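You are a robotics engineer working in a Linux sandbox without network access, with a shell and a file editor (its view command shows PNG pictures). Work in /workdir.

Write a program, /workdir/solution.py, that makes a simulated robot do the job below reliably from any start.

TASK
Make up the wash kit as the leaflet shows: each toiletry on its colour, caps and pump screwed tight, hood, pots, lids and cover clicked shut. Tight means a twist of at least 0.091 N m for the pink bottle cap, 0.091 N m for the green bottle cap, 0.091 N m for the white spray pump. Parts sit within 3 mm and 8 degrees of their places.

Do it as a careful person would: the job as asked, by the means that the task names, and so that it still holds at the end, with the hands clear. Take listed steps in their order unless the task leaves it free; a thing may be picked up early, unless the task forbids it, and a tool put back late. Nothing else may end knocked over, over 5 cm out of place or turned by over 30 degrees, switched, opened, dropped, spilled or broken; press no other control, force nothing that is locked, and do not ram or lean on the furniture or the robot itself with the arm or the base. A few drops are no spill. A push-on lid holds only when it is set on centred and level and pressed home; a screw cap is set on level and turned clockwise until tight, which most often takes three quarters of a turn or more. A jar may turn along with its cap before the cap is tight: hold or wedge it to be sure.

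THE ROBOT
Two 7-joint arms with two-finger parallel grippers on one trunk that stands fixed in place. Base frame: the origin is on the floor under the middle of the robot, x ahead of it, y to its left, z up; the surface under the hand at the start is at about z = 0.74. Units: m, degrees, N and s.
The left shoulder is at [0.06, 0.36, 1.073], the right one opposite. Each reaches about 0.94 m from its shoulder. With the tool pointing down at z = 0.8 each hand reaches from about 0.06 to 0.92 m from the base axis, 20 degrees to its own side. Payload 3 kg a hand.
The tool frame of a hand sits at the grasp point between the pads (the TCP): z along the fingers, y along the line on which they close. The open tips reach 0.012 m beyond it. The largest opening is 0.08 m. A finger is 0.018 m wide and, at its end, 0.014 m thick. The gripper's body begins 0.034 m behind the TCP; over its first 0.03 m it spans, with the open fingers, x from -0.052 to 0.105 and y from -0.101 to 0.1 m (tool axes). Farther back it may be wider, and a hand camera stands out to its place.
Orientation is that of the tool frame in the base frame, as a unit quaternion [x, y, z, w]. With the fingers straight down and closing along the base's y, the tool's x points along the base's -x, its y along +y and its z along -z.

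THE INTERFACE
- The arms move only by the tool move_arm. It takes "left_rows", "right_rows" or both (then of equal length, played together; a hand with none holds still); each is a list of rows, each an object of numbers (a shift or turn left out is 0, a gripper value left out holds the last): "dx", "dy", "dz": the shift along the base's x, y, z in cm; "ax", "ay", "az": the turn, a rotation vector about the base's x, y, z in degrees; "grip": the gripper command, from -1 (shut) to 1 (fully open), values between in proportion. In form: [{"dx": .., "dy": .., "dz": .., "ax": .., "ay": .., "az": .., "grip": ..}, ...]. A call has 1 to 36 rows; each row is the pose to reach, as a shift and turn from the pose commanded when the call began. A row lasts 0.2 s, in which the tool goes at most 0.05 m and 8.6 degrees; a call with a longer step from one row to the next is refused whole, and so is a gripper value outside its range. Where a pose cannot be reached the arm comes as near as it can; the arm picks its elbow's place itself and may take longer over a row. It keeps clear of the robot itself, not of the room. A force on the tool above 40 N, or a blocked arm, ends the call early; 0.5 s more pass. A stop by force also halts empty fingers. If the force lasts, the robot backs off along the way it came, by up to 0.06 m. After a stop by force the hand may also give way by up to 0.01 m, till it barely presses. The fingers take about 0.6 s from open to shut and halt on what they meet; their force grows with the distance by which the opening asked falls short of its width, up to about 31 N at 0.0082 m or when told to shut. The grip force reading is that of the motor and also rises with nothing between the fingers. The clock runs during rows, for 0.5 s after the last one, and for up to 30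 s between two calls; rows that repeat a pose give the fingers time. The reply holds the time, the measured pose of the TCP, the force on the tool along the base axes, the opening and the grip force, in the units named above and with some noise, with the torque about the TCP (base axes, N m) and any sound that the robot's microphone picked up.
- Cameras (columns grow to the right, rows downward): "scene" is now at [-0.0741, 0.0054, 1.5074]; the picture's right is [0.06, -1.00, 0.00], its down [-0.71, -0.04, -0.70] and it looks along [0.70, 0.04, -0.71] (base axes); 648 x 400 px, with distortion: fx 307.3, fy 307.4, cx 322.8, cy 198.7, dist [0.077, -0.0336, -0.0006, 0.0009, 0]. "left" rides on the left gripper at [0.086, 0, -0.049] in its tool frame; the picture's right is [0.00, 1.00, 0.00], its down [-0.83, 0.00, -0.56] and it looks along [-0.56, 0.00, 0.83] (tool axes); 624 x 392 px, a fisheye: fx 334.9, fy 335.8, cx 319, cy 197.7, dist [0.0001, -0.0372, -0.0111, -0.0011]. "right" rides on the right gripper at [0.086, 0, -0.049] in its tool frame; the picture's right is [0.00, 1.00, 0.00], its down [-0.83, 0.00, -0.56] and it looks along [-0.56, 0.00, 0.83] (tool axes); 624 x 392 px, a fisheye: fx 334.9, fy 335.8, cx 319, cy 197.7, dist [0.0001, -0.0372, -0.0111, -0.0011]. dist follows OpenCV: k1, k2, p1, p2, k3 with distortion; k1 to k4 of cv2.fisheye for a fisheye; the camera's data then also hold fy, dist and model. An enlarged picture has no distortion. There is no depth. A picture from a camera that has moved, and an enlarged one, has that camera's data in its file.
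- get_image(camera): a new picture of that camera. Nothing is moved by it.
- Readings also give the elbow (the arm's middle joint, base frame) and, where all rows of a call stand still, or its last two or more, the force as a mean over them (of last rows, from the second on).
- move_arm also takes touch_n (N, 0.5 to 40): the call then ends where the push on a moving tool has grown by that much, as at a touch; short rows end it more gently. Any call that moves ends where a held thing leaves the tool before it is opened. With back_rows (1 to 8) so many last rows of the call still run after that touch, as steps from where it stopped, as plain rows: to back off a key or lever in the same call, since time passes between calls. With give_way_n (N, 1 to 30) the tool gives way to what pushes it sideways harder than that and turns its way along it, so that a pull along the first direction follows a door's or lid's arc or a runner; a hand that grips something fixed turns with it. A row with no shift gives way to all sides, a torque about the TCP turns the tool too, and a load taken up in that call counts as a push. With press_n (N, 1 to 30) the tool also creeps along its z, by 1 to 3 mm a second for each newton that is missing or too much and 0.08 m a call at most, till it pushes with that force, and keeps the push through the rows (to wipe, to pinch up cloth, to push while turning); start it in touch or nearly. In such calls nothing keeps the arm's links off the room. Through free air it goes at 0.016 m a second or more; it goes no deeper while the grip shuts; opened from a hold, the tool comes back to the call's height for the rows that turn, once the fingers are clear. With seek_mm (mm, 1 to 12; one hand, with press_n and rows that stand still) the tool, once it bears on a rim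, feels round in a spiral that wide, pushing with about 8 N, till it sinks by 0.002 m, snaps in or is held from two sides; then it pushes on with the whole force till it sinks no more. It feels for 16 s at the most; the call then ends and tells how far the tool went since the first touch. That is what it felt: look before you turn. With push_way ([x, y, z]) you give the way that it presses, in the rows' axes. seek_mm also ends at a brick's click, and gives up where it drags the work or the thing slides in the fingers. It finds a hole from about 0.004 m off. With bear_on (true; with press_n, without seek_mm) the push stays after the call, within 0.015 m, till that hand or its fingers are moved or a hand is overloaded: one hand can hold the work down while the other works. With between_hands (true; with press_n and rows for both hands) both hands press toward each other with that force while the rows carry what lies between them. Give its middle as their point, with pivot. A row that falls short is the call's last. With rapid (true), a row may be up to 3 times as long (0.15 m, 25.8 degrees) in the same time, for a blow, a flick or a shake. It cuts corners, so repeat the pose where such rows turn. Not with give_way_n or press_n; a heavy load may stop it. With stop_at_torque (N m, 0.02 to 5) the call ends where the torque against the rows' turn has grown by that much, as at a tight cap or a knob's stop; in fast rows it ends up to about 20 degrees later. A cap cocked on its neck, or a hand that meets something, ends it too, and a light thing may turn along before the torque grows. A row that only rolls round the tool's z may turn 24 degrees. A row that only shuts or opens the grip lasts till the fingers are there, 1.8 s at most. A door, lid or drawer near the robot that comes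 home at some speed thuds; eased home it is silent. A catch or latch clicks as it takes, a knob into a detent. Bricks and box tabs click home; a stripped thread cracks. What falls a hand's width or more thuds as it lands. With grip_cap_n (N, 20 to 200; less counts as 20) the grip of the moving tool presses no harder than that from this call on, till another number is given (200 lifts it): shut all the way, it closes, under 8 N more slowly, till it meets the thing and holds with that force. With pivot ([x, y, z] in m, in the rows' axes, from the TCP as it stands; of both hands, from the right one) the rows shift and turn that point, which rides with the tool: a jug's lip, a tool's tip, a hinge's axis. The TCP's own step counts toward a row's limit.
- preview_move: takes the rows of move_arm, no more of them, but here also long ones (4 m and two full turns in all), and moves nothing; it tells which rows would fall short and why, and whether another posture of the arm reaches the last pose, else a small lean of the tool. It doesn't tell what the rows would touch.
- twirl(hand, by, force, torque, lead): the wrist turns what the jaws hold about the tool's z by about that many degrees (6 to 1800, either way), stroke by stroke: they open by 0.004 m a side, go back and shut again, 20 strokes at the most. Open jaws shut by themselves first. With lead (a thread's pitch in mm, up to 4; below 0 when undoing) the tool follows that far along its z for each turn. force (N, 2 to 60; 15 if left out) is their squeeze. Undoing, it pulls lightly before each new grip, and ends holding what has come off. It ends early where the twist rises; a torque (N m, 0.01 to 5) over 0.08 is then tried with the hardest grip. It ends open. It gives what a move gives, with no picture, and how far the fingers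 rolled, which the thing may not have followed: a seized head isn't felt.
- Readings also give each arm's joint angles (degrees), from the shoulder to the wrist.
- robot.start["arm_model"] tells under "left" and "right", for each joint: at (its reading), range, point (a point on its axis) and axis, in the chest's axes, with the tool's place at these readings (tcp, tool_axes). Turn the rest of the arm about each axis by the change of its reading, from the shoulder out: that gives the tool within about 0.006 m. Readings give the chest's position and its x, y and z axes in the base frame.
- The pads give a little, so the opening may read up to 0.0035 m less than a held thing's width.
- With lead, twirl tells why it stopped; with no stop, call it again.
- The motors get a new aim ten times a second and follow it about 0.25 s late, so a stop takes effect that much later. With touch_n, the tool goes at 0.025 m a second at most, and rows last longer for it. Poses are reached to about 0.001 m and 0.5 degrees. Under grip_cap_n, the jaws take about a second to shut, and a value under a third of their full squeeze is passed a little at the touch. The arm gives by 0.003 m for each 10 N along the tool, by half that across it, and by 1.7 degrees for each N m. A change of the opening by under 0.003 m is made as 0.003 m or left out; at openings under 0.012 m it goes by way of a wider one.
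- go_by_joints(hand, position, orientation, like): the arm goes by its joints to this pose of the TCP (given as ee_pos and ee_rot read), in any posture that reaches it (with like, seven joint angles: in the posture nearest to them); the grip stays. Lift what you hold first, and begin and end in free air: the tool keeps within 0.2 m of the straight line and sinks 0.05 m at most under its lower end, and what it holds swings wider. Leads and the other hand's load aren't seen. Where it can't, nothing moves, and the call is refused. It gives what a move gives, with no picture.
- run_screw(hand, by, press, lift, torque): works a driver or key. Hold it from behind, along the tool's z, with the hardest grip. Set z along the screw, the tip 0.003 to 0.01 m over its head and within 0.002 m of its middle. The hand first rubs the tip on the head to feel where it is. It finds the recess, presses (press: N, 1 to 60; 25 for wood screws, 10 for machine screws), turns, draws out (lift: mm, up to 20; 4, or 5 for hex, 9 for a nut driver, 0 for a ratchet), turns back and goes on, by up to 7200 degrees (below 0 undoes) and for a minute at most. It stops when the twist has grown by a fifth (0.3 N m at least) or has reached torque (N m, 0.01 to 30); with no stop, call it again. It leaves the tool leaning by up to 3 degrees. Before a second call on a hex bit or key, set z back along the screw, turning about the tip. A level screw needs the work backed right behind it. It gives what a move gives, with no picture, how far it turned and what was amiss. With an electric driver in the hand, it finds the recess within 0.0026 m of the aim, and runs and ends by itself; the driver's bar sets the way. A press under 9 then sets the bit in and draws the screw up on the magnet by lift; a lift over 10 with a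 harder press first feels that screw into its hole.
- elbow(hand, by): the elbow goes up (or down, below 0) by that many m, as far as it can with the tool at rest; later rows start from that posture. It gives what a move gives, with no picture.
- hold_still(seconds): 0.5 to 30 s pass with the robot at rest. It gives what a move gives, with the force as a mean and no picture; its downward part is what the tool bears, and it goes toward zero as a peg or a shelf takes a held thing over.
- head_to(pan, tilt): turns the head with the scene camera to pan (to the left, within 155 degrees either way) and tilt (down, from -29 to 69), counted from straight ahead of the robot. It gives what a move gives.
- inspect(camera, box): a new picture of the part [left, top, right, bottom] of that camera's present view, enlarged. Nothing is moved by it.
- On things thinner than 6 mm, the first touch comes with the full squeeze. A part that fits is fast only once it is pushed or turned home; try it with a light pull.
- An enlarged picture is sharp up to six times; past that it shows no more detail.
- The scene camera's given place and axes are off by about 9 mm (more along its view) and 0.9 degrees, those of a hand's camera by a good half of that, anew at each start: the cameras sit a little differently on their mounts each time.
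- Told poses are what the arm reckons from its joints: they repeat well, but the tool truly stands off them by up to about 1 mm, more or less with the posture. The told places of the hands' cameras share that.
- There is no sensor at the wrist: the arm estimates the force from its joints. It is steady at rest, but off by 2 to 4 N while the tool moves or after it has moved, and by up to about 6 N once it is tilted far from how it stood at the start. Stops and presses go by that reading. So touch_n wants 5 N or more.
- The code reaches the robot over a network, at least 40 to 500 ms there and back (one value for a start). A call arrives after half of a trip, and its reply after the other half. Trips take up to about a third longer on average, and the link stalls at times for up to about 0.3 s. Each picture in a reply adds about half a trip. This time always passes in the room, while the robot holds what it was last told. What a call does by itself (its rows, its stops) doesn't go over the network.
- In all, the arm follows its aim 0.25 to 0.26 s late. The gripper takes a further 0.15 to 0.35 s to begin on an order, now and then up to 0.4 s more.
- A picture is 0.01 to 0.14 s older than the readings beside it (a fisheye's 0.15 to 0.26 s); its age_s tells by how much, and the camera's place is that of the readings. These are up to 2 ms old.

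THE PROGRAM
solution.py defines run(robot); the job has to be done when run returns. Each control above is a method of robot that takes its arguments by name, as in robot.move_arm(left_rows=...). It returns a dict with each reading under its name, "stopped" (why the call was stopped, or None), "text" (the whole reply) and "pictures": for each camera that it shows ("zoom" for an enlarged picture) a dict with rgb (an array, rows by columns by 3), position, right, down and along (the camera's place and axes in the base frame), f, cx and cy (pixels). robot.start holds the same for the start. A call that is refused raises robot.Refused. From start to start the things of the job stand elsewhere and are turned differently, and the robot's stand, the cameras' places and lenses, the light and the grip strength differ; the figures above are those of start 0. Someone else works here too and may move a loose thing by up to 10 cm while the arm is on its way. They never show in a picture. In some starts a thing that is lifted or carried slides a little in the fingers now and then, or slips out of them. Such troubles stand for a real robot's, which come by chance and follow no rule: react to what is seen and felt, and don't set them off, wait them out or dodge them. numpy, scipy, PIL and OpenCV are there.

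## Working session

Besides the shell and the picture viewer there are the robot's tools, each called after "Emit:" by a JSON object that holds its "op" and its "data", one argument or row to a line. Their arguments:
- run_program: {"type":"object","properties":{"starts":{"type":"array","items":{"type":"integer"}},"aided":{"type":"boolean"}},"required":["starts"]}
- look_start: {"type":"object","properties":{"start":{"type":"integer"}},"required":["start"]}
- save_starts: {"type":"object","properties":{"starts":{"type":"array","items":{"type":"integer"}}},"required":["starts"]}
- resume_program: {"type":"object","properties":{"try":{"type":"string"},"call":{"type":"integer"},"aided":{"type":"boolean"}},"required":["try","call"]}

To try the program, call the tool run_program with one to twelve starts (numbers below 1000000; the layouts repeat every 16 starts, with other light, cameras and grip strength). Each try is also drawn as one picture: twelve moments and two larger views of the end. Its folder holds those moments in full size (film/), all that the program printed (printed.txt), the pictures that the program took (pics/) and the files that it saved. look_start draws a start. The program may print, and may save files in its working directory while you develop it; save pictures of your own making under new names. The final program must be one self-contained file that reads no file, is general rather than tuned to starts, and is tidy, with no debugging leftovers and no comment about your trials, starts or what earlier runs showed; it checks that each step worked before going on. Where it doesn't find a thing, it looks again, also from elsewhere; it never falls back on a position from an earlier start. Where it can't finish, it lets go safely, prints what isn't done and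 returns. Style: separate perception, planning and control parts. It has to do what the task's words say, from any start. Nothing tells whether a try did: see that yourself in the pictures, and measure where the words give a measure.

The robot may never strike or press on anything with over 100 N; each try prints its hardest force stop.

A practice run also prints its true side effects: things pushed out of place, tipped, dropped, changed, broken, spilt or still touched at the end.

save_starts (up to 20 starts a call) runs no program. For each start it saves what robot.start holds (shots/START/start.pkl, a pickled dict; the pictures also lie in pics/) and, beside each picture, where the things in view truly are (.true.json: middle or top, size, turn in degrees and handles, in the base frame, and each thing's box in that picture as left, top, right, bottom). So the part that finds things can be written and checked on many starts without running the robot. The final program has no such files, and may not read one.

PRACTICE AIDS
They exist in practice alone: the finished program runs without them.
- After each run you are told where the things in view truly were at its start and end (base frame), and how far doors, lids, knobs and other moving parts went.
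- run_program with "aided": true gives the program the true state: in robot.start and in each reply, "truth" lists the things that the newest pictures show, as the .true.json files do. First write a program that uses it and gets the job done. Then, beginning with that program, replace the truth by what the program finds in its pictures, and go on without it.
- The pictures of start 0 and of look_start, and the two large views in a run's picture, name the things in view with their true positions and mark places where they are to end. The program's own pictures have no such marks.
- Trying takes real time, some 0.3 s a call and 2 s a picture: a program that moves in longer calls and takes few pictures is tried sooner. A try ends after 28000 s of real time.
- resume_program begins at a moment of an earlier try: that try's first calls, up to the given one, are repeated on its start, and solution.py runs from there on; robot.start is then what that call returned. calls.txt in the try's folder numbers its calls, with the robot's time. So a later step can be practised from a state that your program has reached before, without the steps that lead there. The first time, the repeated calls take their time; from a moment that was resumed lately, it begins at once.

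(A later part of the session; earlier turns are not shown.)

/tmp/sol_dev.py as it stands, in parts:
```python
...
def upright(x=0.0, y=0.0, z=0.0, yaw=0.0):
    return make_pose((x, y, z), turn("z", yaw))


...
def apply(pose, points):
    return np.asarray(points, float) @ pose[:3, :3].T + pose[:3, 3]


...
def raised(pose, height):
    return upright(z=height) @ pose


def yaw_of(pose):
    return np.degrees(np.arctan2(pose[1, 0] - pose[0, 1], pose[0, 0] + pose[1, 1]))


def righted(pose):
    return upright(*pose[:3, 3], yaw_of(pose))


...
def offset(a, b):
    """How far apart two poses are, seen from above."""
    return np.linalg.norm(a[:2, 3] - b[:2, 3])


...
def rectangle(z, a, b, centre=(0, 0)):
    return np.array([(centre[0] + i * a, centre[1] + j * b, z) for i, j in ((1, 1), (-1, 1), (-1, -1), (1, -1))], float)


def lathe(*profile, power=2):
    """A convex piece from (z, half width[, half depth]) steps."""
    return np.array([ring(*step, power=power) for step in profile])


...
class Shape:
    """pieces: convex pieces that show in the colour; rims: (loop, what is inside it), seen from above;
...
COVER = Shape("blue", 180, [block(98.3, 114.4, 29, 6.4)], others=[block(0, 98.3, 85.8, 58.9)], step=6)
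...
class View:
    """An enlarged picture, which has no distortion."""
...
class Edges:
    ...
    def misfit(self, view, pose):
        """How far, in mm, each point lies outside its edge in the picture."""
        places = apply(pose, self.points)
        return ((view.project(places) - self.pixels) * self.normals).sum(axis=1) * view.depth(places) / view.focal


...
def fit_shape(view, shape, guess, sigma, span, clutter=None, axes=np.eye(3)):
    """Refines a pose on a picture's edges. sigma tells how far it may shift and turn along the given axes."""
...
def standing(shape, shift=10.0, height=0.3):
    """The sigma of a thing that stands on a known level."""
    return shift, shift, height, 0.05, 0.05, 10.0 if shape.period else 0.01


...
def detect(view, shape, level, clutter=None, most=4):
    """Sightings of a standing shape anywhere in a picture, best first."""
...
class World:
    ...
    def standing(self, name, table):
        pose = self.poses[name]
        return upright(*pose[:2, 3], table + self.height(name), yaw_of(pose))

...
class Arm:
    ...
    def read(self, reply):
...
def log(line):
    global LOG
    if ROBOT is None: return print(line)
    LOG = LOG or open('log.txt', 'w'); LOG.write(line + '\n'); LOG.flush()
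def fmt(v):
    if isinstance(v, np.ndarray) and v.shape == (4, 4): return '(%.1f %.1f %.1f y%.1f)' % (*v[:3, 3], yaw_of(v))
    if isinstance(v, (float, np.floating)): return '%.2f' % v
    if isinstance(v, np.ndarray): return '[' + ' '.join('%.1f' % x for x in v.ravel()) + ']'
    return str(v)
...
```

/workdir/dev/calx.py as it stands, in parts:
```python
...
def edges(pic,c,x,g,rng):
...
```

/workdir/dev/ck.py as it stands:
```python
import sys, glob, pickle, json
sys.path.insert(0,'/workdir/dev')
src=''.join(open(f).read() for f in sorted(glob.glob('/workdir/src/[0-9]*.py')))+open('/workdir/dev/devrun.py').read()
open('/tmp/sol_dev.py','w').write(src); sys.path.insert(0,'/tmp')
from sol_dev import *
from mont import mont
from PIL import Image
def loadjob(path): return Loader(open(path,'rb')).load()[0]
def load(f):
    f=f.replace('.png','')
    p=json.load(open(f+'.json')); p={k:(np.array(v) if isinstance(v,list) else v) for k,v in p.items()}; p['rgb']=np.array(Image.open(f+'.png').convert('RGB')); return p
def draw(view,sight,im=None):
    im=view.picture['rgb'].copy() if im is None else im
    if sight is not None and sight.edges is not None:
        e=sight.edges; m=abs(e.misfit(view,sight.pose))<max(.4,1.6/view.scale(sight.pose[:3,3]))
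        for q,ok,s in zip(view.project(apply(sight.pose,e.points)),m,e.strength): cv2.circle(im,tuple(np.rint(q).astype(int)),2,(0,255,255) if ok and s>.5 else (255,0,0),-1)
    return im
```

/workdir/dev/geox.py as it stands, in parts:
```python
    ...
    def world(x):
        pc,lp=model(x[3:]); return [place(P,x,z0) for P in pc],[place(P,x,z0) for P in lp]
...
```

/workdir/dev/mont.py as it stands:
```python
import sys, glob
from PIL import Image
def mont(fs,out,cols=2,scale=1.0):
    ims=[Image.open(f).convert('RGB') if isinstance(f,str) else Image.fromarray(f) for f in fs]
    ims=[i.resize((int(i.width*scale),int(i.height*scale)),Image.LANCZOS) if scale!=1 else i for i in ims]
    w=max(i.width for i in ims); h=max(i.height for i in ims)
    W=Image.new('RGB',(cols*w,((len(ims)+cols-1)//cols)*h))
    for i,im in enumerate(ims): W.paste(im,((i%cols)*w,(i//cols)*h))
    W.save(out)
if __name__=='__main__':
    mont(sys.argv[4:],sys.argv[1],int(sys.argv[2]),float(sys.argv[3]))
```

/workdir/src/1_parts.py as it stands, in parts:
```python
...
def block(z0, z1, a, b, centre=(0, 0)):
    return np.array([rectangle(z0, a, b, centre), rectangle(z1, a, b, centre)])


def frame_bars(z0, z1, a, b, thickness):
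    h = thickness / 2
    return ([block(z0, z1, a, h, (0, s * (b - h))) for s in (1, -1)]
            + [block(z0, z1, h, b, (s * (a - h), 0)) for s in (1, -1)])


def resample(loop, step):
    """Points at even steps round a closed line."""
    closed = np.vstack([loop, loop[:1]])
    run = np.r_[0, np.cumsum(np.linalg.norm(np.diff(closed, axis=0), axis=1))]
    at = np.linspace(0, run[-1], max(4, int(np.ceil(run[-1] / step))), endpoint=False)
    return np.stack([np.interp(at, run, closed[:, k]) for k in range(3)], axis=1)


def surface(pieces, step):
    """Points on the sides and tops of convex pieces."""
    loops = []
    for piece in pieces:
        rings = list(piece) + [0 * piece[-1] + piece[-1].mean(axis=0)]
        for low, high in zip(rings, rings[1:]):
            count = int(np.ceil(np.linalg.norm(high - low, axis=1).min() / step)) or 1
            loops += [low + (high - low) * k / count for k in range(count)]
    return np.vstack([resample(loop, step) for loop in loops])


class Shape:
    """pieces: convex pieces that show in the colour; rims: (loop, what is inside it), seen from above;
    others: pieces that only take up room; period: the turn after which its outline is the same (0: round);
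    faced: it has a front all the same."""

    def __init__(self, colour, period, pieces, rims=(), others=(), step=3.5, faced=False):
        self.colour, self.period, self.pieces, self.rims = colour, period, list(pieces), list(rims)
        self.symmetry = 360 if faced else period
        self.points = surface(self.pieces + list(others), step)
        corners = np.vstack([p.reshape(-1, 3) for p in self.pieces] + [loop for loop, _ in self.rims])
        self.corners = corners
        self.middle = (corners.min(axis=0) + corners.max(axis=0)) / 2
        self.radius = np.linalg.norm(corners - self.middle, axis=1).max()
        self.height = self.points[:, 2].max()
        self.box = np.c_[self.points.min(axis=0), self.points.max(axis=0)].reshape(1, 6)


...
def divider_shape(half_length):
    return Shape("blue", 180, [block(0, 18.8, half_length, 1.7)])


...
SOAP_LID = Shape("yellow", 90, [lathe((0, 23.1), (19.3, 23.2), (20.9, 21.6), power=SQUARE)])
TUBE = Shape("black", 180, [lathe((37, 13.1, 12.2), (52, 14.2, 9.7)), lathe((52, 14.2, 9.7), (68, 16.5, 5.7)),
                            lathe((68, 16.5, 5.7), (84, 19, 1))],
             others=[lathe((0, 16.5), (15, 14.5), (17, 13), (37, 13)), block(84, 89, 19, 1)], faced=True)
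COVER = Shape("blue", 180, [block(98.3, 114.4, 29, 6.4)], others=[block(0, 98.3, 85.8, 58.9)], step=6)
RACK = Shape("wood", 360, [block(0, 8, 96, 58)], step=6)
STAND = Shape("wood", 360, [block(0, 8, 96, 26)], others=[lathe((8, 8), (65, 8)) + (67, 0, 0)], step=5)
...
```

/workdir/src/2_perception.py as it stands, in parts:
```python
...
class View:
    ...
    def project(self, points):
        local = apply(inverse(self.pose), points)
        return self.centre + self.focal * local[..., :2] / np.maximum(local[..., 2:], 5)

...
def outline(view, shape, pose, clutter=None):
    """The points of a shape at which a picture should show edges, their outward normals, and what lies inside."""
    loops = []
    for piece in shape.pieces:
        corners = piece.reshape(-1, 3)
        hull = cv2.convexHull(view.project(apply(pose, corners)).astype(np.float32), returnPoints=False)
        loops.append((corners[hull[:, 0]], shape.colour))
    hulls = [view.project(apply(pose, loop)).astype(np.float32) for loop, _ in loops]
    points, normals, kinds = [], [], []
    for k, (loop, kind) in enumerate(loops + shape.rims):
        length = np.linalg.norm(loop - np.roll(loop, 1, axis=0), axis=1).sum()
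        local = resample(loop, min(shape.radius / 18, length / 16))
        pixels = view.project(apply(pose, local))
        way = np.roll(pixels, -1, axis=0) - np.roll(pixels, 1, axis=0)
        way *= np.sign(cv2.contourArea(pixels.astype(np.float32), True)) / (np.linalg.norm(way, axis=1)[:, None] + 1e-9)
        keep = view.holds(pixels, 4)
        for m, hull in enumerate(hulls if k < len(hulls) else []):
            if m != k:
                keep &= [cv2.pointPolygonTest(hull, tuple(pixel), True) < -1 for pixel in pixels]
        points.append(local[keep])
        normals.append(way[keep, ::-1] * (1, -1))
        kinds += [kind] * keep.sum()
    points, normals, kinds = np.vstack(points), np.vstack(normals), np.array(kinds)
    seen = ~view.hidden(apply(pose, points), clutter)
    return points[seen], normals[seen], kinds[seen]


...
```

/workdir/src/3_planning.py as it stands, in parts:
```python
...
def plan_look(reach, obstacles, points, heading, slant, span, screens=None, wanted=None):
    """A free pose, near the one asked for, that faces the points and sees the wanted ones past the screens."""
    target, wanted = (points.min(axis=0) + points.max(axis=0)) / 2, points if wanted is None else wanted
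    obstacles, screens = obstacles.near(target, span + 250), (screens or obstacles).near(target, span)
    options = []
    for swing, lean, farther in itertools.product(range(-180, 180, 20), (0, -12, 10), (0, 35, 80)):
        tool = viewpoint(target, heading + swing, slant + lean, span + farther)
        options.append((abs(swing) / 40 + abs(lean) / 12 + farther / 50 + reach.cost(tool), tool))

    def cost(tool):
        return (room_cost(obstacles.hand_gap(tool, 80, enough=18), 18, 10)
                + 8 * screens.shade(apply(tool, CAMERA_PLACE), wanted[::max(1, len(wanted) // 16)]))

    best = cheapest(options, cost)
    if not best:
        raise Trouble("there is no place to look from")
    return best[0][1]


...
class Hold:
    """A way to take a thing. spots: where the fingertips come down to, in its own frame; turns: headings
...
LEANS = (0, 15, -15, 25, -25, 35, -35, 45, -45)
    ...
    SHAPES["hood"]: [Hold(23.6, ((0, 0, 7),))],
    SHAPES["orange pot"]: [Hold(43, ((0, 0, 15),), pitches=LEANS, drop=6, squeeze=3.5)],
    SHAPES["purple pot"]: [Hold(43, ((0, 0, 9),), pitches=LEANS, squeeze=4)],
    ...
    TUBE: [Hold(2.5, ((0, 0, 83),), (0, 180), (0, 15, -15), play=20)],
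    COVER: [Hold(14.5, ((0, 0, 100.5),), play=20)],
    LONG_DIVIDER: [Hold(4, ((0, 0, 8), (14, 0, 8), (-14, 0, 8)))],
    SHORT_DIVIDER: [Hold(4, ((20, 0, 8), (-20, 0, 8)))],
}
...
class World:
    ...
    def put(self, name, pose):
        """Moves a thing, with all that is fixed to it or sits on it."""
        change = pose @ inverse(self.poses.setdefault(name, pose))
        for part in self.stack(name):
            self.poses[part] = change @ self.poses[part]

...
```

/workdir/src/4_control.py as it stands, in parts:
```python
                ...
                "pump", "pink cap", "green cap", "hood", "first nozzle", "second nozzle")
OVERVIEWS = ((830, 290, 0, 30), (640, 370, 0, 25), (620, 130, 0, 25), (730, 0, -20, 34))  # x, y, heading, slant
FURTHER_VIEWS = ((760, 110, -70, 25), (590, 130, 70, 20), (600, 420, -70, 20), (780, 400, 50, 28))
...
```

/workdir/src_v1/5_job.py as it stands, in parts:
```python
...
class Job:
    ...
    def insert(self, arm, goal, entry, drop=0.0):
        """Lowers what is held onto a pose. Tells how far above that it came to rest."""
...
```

```bash
cd /workdir; cat >> dev/ck.py <<'E'
import re, os
def pic(run, call):
    calls=[int(l.split()[0]) for l in open(run+'/calls.txt') if l.strip().endswith('inspect')]
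    fs=sorted(glob.glob(run+'/pics/*_zoom.json'),key=lambda f:int(os.path.basename(f).split('_')[0]))
    return load(fs[calls[len(calls)-len(fs):].index(call)].replace('.json',''))
def saws(run, name):
    out=[]; side='left'
    for l in open(run+'/log.txt'):
        m=re.match(r'#(\d+) +saw (.*?) \((\S+) (\S+) (\S+) y(\S+)\) (\S+)',l)
        if m and name in m[2]: out.append((int(m[1]),m[2],upright(*map(float,m.groups()[2:6])),float(m[7])))
    return out
E
cat > /tmp/f.py <<'E'
import sys; sys.path.insert(0,'/workdir/dev')
from ck import *
from scipy.optimize import minimize
def data(name,limit=None):
    D=[]
    for run in ('runs/034_start1','runs/034_start2'):
        job=loadjob(run+'/ck02.pkl')
        for c,n,pose,sup in saws(run,name):
            if limit and not limit(pose): continue
            D.append((View(pic(run,c),job.crew.left.camera),pose,n,c))
    return D
def cost(make,p,D,level=None,show=False):
    tot=[]
    for view,pose,n,c in D:
        sh=make(p,n); s=fit_shape(view,sh,pose,standing(sh,3,0.15),2)
        m=s.edges.misfit(view,s.pose); tot.append(np.mean(s.edges.strength/(1+(m/0.3)**2)))
        if show: print(c,n,'%.2f %.2f'%(s.support,tot[-1]),fmt(s.pose),fmt((s.pose-pose)[:3,3]))
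    return -np.mean(tot)
def cd(make,p,D,step):
    p=np.array(p,float); best=cost(make,p,D)
    for it in range(3):
        for k in range(len(p)):
            for sg in (1,-1):
                while True:
                    q=p.copy(); q[k]+=sg*step; c=cost(make,q,D)
                    if c<best-1e-4: p,best=q,c
                    else: break
        step/=2; print(p,best)
    cost(make,p,D,show=True); return p
if sys.argv[1]=='div':
    def make(p,n):
        L=(78.5 if 'long' in n else 51.5)+p[0]; T,H,b=p[1:4]
        return Shape("blue",180,[np.array([rectangle(0,L-b,T-b),rectangle(b,L,T),rectangle(H-b,L,T),rectangle(H,L-b,T-b)])],step=20)
    D=data('divider',lambda p:p[1,3]>150)
    D=[(v,raised(p,747.2-p[2,3]) if 1 else p,n,c) for v,p,n,c in D][::2]
    cd(make,[0,2,19,0.8],D,0.4)
else:
    def make(p,n):
        return Shape("black",180,[lathe((p[0],p[1],p[2]),(52,p[3],p[4])),lathe((52,p[3],p[4]),(68,p[5],p[6])),lathe((68,p[5],p[6]),(p[7],p[8],p[9]))],step=20)
    D=data('tube')
    cd(make,[37,13.1,12.2,14.2,9.7,16.5,5.7,83,19,1],D,0.6)
E
time python3 /tmp/f.py div; time python3 /tmp/f.py tube
```

```text
[-0.4  1.6 19.   0.8] -0.7573318116836769
[ 0.   1.6 19.2  0.8] -0.7769968526096497
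[ 0.   1.6 19.1  0.8] -0.7778178293828499
81 second short divider 0.89 0.83 (815.5 300.5 747.2 y-93.0) [0.2 -0.1 0.0]
93 long divider 0.87 0.77 (840.1 300.0 747.2 y-93.0) [0.4 0.0 0.0]
112 first short divider 0.66 0.62 (798.1 302.3 747.2 y-93.5) [0.4 -0.0 -0.0]
173 first short divider 0.69 0.65 (796.9 296.6 747.2 y-93.5) [0.4 0.0 0.0]
192 second short divider 0.90 0.83 (755.8 305.0 747.3 y-93.6) [0.2 -0.1 0.1]
204 second short divider 0.90 0.86 (809.9 302.4 747.2 y-93.7) [0.2 -0.0 -0.0]
67 second short divider 0.87 0.85 (771.9 292.4 747.2 y-94.4) [0.1 -0.1 -0.0]
79 long divider 0.90 0.71 (842.0 286.2 747.1 y-94.6) [-0.4 0.4 -0.1]
98 first short divider 0.84 0.73 (801.8 289.6 747.1 y-94.8) [0.4 0.0 -0.1]
120 second short divider 0.87 0.84 (761.2 292.5 747.2 y-94.8) [0.1 0.0 -0.0]
132 second short divider 0.87 0.83 (770.2 291.2 747.1 y-94.7) [0.2 -0.1 -0.1]
179 second short divider 0.86 0.76 (771.3 295.9 747.1 y-94.6) [0.3 0.1 -0.1]
230 second short divider 0.88 0.83 (771.2 298.9 747.2 y-94.7) [0.1 0.1 -0.0]
[41.2 13.1 11.  14.2  9.1 15.9  5.1 83.  19.   0.4] -0.7769996852113014
[41.2 13.1 11.  14.2  9.7 16.2  5.4 83.  19.   0.4] -0.7947232032732893
[41.2  13.1  11.   14.2   9.55 16.2   5.4  83.   19.    0.4 ] -0.7973900474891248
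716 tube 0.89 0.83 (602.4 416.3 739.2 y-91.0) [-0.6 -0.1 0.0]
719 tube 0.88 0.82 (602.6 418.8 739.2 y-90.6) [-0.8 2.3 0.0]
732 tube 0.99 0.75 (649.6 -55.2 743.2 y-86.4) [-1.3 0.8 -0.0]
real	0m7.992s
user	0m6.966s
sys	0m0.245s

real	0m5.617s
user	0m5.260s
sys	0m0.078s
```

```bash
cd /workdir; cat > /tmp/f2.py <<'E'
import sys; sys.argv=['','none']
src=open('/tmp/f.py').read().split("if sys.argv[1]")[0]; exec(src)
def make(p,n):
    return Shape("black",180,[lathe((p[0],p[1],p[2]),(52,p[3],p[4])),lathe((52,p[3],p[4]),(68,p[5],p[6])),lathe((68,p[5],p[6]),(p[7],p[8],p[9]))],step=20)
D=data('tube')
TR={716:(602.7,416.6),719:(602.7,416.6),732:(650.7,-55.6)}
def cost(make,p,D,level=None,show=False):
    tot=[]; ims=[]
    for view,pose,n,c in D:
        sh=make(p,n); pose=upright(*TR[c],pose[2,3],yaw_of(pose)); s=fit_shape(view,sh,pose,standing(sh,3,0.15),2)
        m=s.edges.misfit(view,s.pose); tot.append(np.mean(s.edges.strength/(1+(m/0.4)**2))-0.06*offset(s.pose,pose)**2)
        if show: print(c,n,'%.2f %.2f'%(s.support,tot[-1]),fmt(s.pose),fmt((s.pose-pose)[:3,3])); ims.append(draw(view,s))
    if show: mont(ims,'pics/m.png',3,0.8)
    return -np.mean(tot)
cd(make,[37,13.1,11.5,14.2,9.5,16.2,5.4,83,19,0.6],D,0.6)
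E
python3 /tmp/f2.py
```

```text
[38.2 12.5 11.5 14.2  9.5 16.2  4.8 83.  19.   0.6] -0.8344127254531836
[37.3 12.5 11.2 14.2  9.5 16.2  5.1 82.7 19.   0.6] -0.8570530527078208
[37.3  12.65 11.2  14.2   9.35 16.2   5.1  82.7  19.    0.6 ] -0.8695905021691283
716 tube 1.00 0.94 (602.4 416.4 739.2 y-91.2) [-0.3 -0.2 0.0]
719 tube 0.88 0.81 (602.6 417.1 739.2 y-90.3) [-0.1 0.5 -0.0]
732 tube 0.99 0.86 (650.5 -55.7 743.2 y-87.5) [-0.2 -0.1 -0.0]
```

View /workdir/pics/m.png

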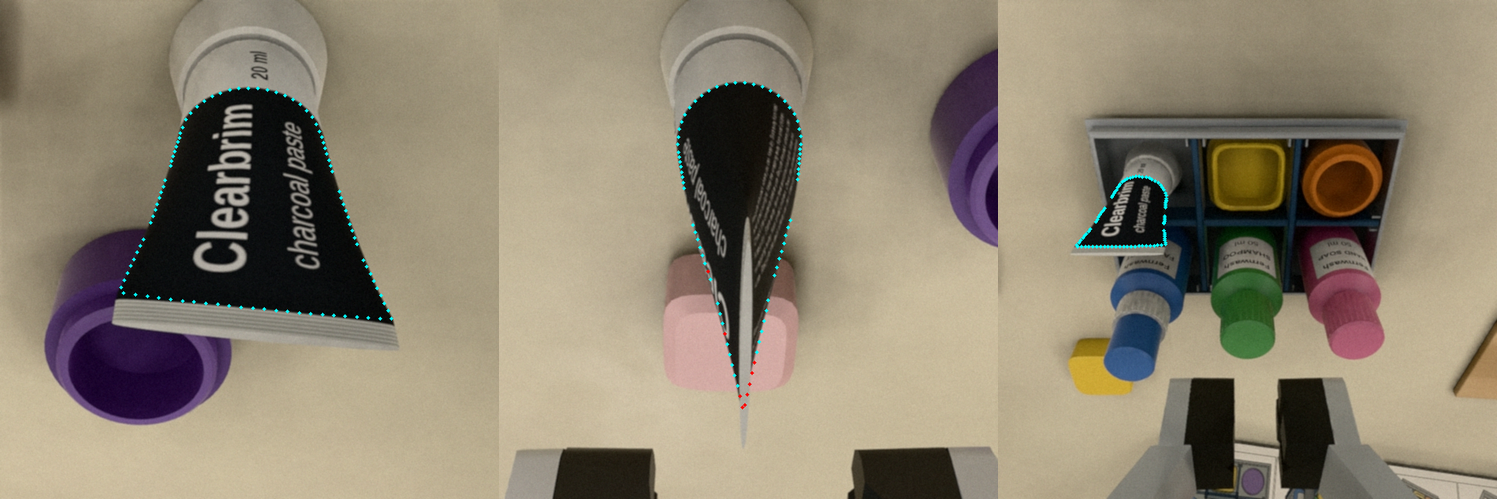

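```bash
cd /workdir; cat > /tmp/p.py <<'E'
import re
def sub(f, a, b, n=1):
    s=open(f).read(); assert s.count(a)>=1, (f,a); assert n==0 or s.count(a)==n, (f,a,s.count(a)); open(f,'w').write(s.replace(a,b))
E
cat > /tmp/e1.py <<'E'
exec(open('/tmp/p.py').read())
f='src/1_parts.py'
sub(f,'''    """pieces: convex pieces that show in the colour; rims: (loop, what is inside it), seen from above;
    others: pieces that only take up room; period: the turn after which its outline is the same (0: round);
    faced: it has a front all the same."""

    def __init__(self, colour, period, pieces, rims=(), others=(), step=3.5, faced=False):
        self.colour, self.period, self.pieces, self.rims = colour, period, list(pieces), list(rims)
''','''    """pieces: convex pieces that show in the colour; frames: pieces of which only the border does;
    rims: (loop, what is inside it), seen from above; others: pieces that only take up room;
    period: the turn after which its outline is the same (0: round); faced: it has a front all the same."""

    def __init__(self, colour, period, pieces, rims=(), others=(), frames=(), step=3.5, faced=False):
        self.colour, self.period = colour, period
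        self.pieces, self.rims, self.frames = list(pieces), list(rims), list(frames)
''')
sub(f,"for p in self.pieces] + [loop","for p in self.pieces + self.frames] + [loop")
sub(f,'''    return Shape("blue", 180, [block(0, 18.8, half_length, 1.7)])''','''    steps = ((0, 0.8), (0.8, 0), (18.3, 0), (19.1, 0.8))
    return Shape("blue", 180, [np.array([rectangle(z, half_length - bevel, 1.6 - bevel) for z, bevel in steps])])''')
sub(f,'''[lathe((37, 13.1, 12.2), (52, 14.2, 9.7)), lathe((52, 14.2, 9.7), (68, 16.5, 5.7)),
                            lathe((68, 16.5, 5.7), (84, 19, 1))],
             others=[lathe((0, 16.5), (15, 14.5), (17, 13), (37, 13)), block(84, 89, 19, 1)], faced=True)''','''[lathe((37.3, 12.7, 11.2), (52, 14.2, 9.4)), lathe((52, 14.2, 9.4), (68, 16.2, 5.1)),
                            lathe((68, 16.2, 5.1), (82.7, 19, 0.6))],
             others=[lathe((0, 16.5), (15, 14.5), (17, 13), (37, 13)), block(83, 89, 19, 1)], faced=True)''')
sub(f,'''others=[block(0, 98.3, 85.8, 58.9)], step=6)''','''others=[block(0, 98.3, 85.8, 58.9)],
              frames=[block(0, 8.3, 85.8, 58.9)], step=6)''')
f='src/2_perception.py'
sub(f,'''    loops = []
    for piece in shape.pieces:
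''','''    loops = []
    for piece in shape.pieces + shape.frames:
''')
sub(f,"for loop, _ in loops]\n    points, normals","for loop, _ in loops[:len(shape.pieces)]]\n    points, normals")
f='src/3_planning.py'
sub(f,"self.poses[part] = change @ self.poses[part]","self.poses[part] = righted(change @ self.poses[part])")
sub(f,"(0, -12, 10), (0, 35, 80))","(0, -12, 10, 22), (0, 35, 80))")
sub(f,"COVER: [Hold(14.5, ((0, 0, 100.5),), play=20)],","COVER: [Hold(14.5, ((0, 0, 100.5),), play=20, squeeze=10), Hold(58, ((0, 0, 100.5),), (90,), LEANS[1:], squeeze=10)],")
sub(f,"SHORT_DIVIDER: [Hold(4, ((20, 0, 8), (-20, 0, 8)))],","SHORT_DIVIDER: [Hold(4, ((-20, 0, 8),))],")
sub(f,"drop=6, squeeze=3.5)","drop=6, squeeze=4)")
sub('src/4_control.py',"OVERVIEWS = ((830, 290, 0, 30), (640","OVERVIEWS = ((950, 280, 0, 38), (810, 290, 0, 30), (640")
E
python3 /tmp/e1.py; ls runs/033_start1 | tail -30; ls runs/033_start1/pics | tail -12; tail -32 runs/033_start1/calls.txt | tr '\n' ';'
```

```text
calls.txt
ck21.pkl
ck22.pkl
film
film.png
fit0502.jpg
fit0504.jpg
fit0517.jpg
fit0520.jpg
fit0522.jpg
fit0528.jpg
fit0530.jpg
fit0545.jpg
fit0547.jpg
fit0553.jpg
fit0555.jpg
fit0566.jpg
fit0568.jpg
fit0574.jpg
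fit0576.jpg
pics
printed.txt
solution.py
612_zoom.json
612_zoom.png
614_zoom.json
614_zoom.png
626_zoom.json
626_zoom.png
628_zoom.json
628_zoom.png
634_zoom.json
634_zoom.png
636_zoom.json
636_zoom.png
554 1078.9 s move_arm;555 1079.1 s inspect;556 1080.8 s move_arm;557 1082.5 s move_arm;558 1084.4 s move_arm;559 1086.3 s move_arm;560 1088.2 s move_arm;561 1090.1 s move_arm;562 1092.0 s move_arm;563 1092.9 s move_arm;564 1094.2 s move_arm;565 1097.7 s move_arm;566 1097.9 s inspect;567 1101.2 s move_arm;568 1101.4 s inspect;569 1101.7 s preview_move;570 1105.0 s move_arm;571 1106.3 s move_arm;572 1107.6 s move_arm;573 1109.1 s move_arm;574 1109.3 s inspect;575 1113.4 s move_arm;576 1113.6 s inspect;577 1115.3 s move_arm;578 1123.2 s move_arm;579 1125.2 s move_arm;580 1127.1 s move_arm;581 1129.0 s move_arm;582 1130.8 s move_arm;583 1131.9 s move_arm;584 1133.2 s move_arm;585 1137.3 s move_arm;
```

```bash
cd /workdir; cat > /tmp/g.py <<'E'
import sys; sys.path.insert(0,'/workdir/dev')
from ck import *
ims=[]
job=loadjob('runs/034_start1/ck02.pkl'); cam=job.crew.right.camera
print(job.world.poses['cover'][:3,3],yaw_of(job.world.poses['cover']))
for f in ('628','634','636'):
    v=View(load(f'runs/033_start1/pics/{f}_zoom.png'),cam)
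    if f=='636':
        ims.append(v.picture['rgb']); continue
    s=fit_shape(v,COVER,job.world.poses['cover'],standing(COVER),5)
    print(fmt(s.pose),s.support); ims.append(draw(v,s))
for f in ('002','005'):
    v=View(load(f'runs/034_start1/pics/{f}_zoom.png'),cam)
    for s in detect(v,COVER,739.2)[:1]:
        print(fmt(s.pose),s.support); ims.append(draw(v,s))
mont(ims,'pics/m.png',3,0.8)
E
python3 /tmp/g.py
```

```text
[ 809.66 -337.75  739.15] -96.01093282171529
(810.0 -338.1 739.1 y-96.6) 0.45800215005874634
(809.7 -337.6 739.3 y-97.1) 0.4227782189846039
(810.0 -337.9 739.2 y-96.6) 0.2838805913925171
(590.8 -256.6 739.2 y-130.6) 0.10752688348293304
```

View /workdir/pics/m.png

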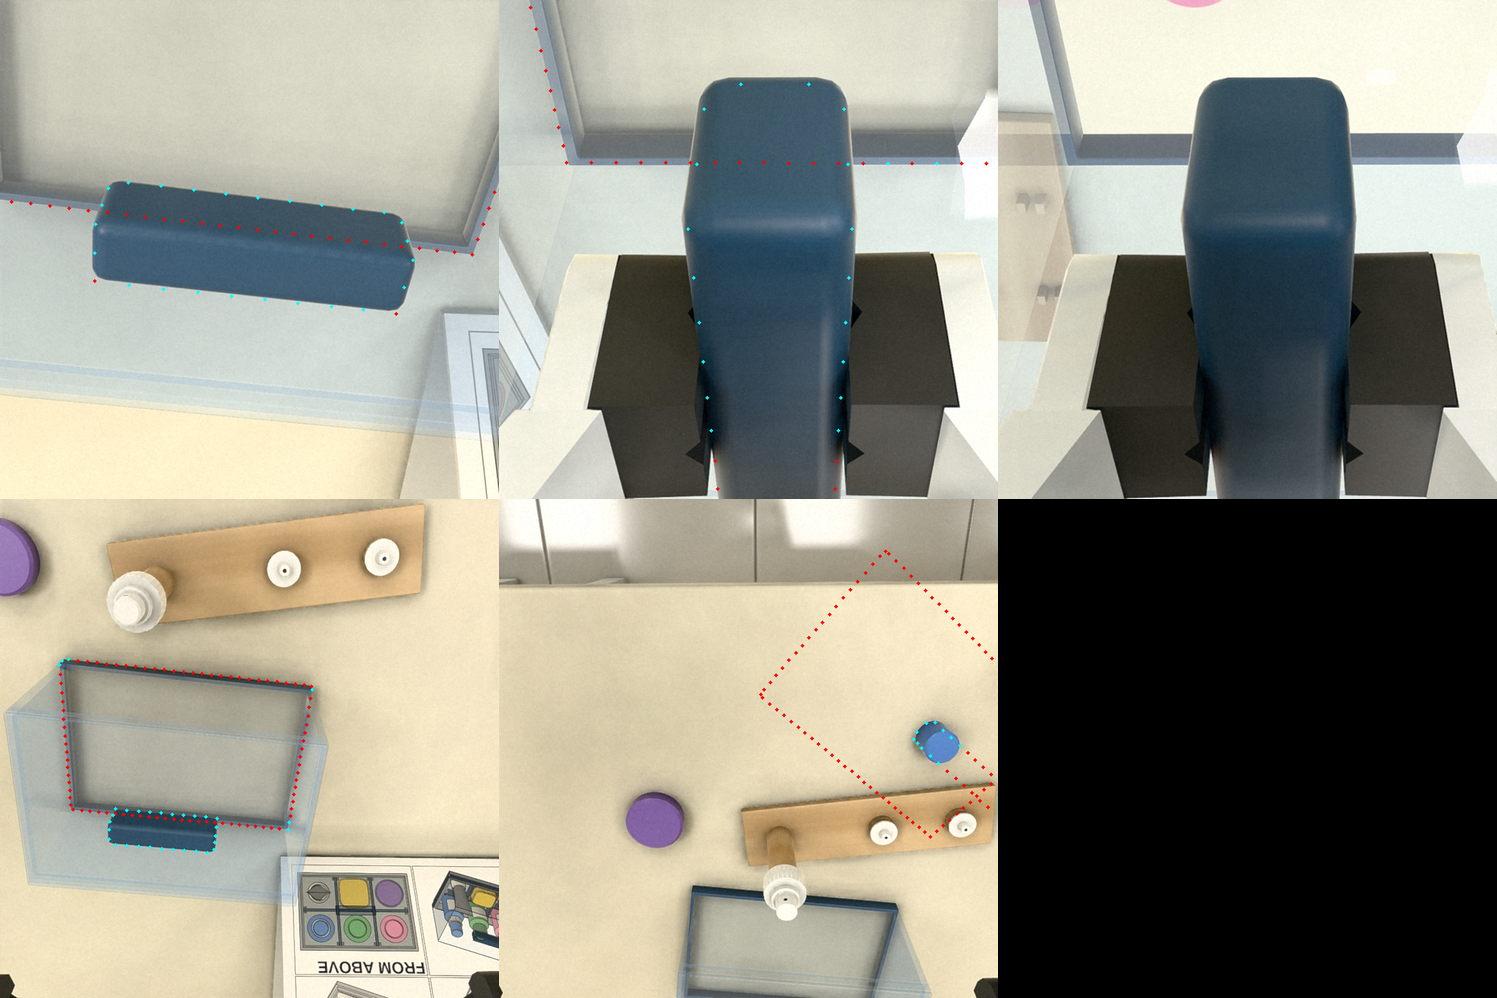

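```bash
cd /workdir; cat > /tmp/e2.py <<'E'
exec(open('/tmp/p.py').read())
f='src/1_parts.py'
sub(f,'''        corners = np.vstack([p.reshape(-1, 3) for p in self.pieces + self.frames] + [loop for loop, _ in self.rims])
        self.corners = corners
''','''        corners = np.vstack([p.reshape(-1, 3) for p in self.pieces] + [loop for loop, _ in self.rims])
        self.corners = np.vstack([corners] + [p.reshape(-1, 3) for p in self.frames])
''')
sub(f,"frames: pieces of which only the border does;","frames: pieces of which a dark border shows;")
sub(f,'''    steps = ((0, 0.8), (0.8, 0), (18.3, 0), (19.1, 0.8))
    return Shape("blue", 180, [np.array([rectangle(z, half_length - bevel, 1.6 - bevel) for z, bevel in steps])])''',
'''    return Shape("blue", 180, [bevelled(0, 19.1, half_length, 1.6, 0.8)])''')
sub(f,'''def frame_bars(''','''def bevelled(z0, z1, a, b, bevel):
    return np.array([rectangle(z, a - less, b - less) for z, less in ((z0, bevel), (z0 + bevel, 0), (z1 - bevel, 0), (z1, bevel))])


def frame_bars(''')
sub(f,"[block(98.3, 114.4, 29, 6.4)]","[bevelled(97.5, 114.8, 29.2, 7, 1.4)]")
f='src/2_perception.py'
sub(f,'''    for piece in shape.pieces + shape.frames:
        corners = piece.reshape(-1, 3)
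        hull = cv2.convexHull(view.project(apply(pose, corners)).astype(np.float32), returnPoints=False)
        loops.append((corners[hull[:, 0]], shape.colour))
''','''    for k, piece in enumerate(shape.pieces + shape.frames):
        corners = piece.reshape(-1, 3)
        hull = cv2.convexHull(view.project(apply(pose, corners)).astype(np.float32), returnPoints=False)
        loops.append((corners[hull[:, 0]], shape.colour if k < len(shape.pieces) else "hollow"))
''')
sub(f,"local = resample(loop, min(shape.radius / 18, length / 16))","local = resample(loop, np.clip(shape.radius / 18, length / 100, length / 16))")
sub(f,"enumerate(hulls if k < len(hulls) else [])","enumerate(hulls if k < len(loops) else [])")
E
python3 /tmp/e2.py; cat > /tmp/g2.py <<'E'
import sys; sys.argv=['','none']
src=open('/tmp/f.py').read().split("if sys.argv[1]")[0]; exec(src)
job=loadjob('runs/034_start1/ck02.pkl'); cam=job.crew.right.camera
pose=upright(810,-337.9,739.2,-96.6)
D=[(View(load(f),cam),pose,'cover',f) for f in ('runs/033_start1/pics/628_zoom.png','runs/033_start1/pics/634_zoom.png','runs/034_start1/pics/002_zoom.png')]
def make(p,n): return Shape("blue",180,[bevelled(p[0],p[1],p[2],p[3],p[4])],frames=[block(0,p[5],p[6],p[7])],step=30)
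p=cd(make,[97.5,114.8,29.2,7,1.4,8.3,85.8,58.9],D,0.4)
mont([draw(v,fit_shape(v,make(p,0),pose,standing(COVER),5)) for v,*_ in D],'pics/m.png',3,0.8)
E
python3 /tmp/g2.py
```

```text
[ 98.3 114.4  29.6   7.    1.4   8.3  85.8  58.9] -0.752428851949766
[ 98.1 114.2  29.6   7.    1.4   7.9  85.8  58.9] -0.7695375040898721
[ 98.1 114.2  29.6   7.    1.4   7.9  85.8  58.9] -0.7695375040898721
runs/033_start1/pics/628_zoom.png cover 0.90 0.83 (810.0 -337.6 739.2 y-96.7) [0.0 0.3 -0.0]
runs/033_start1/pics/634_zoom.png cover 0.66 0.57 (809.1 -338.5 739.2 y-95.2) [-0.9 -0.6 0.0]
runs/034_start1/pics/002_zoom.png cover 0.99 0.91 (810.0 -338.0 739.2 y-96.6) [0.0 -0.1 -0.0]
```

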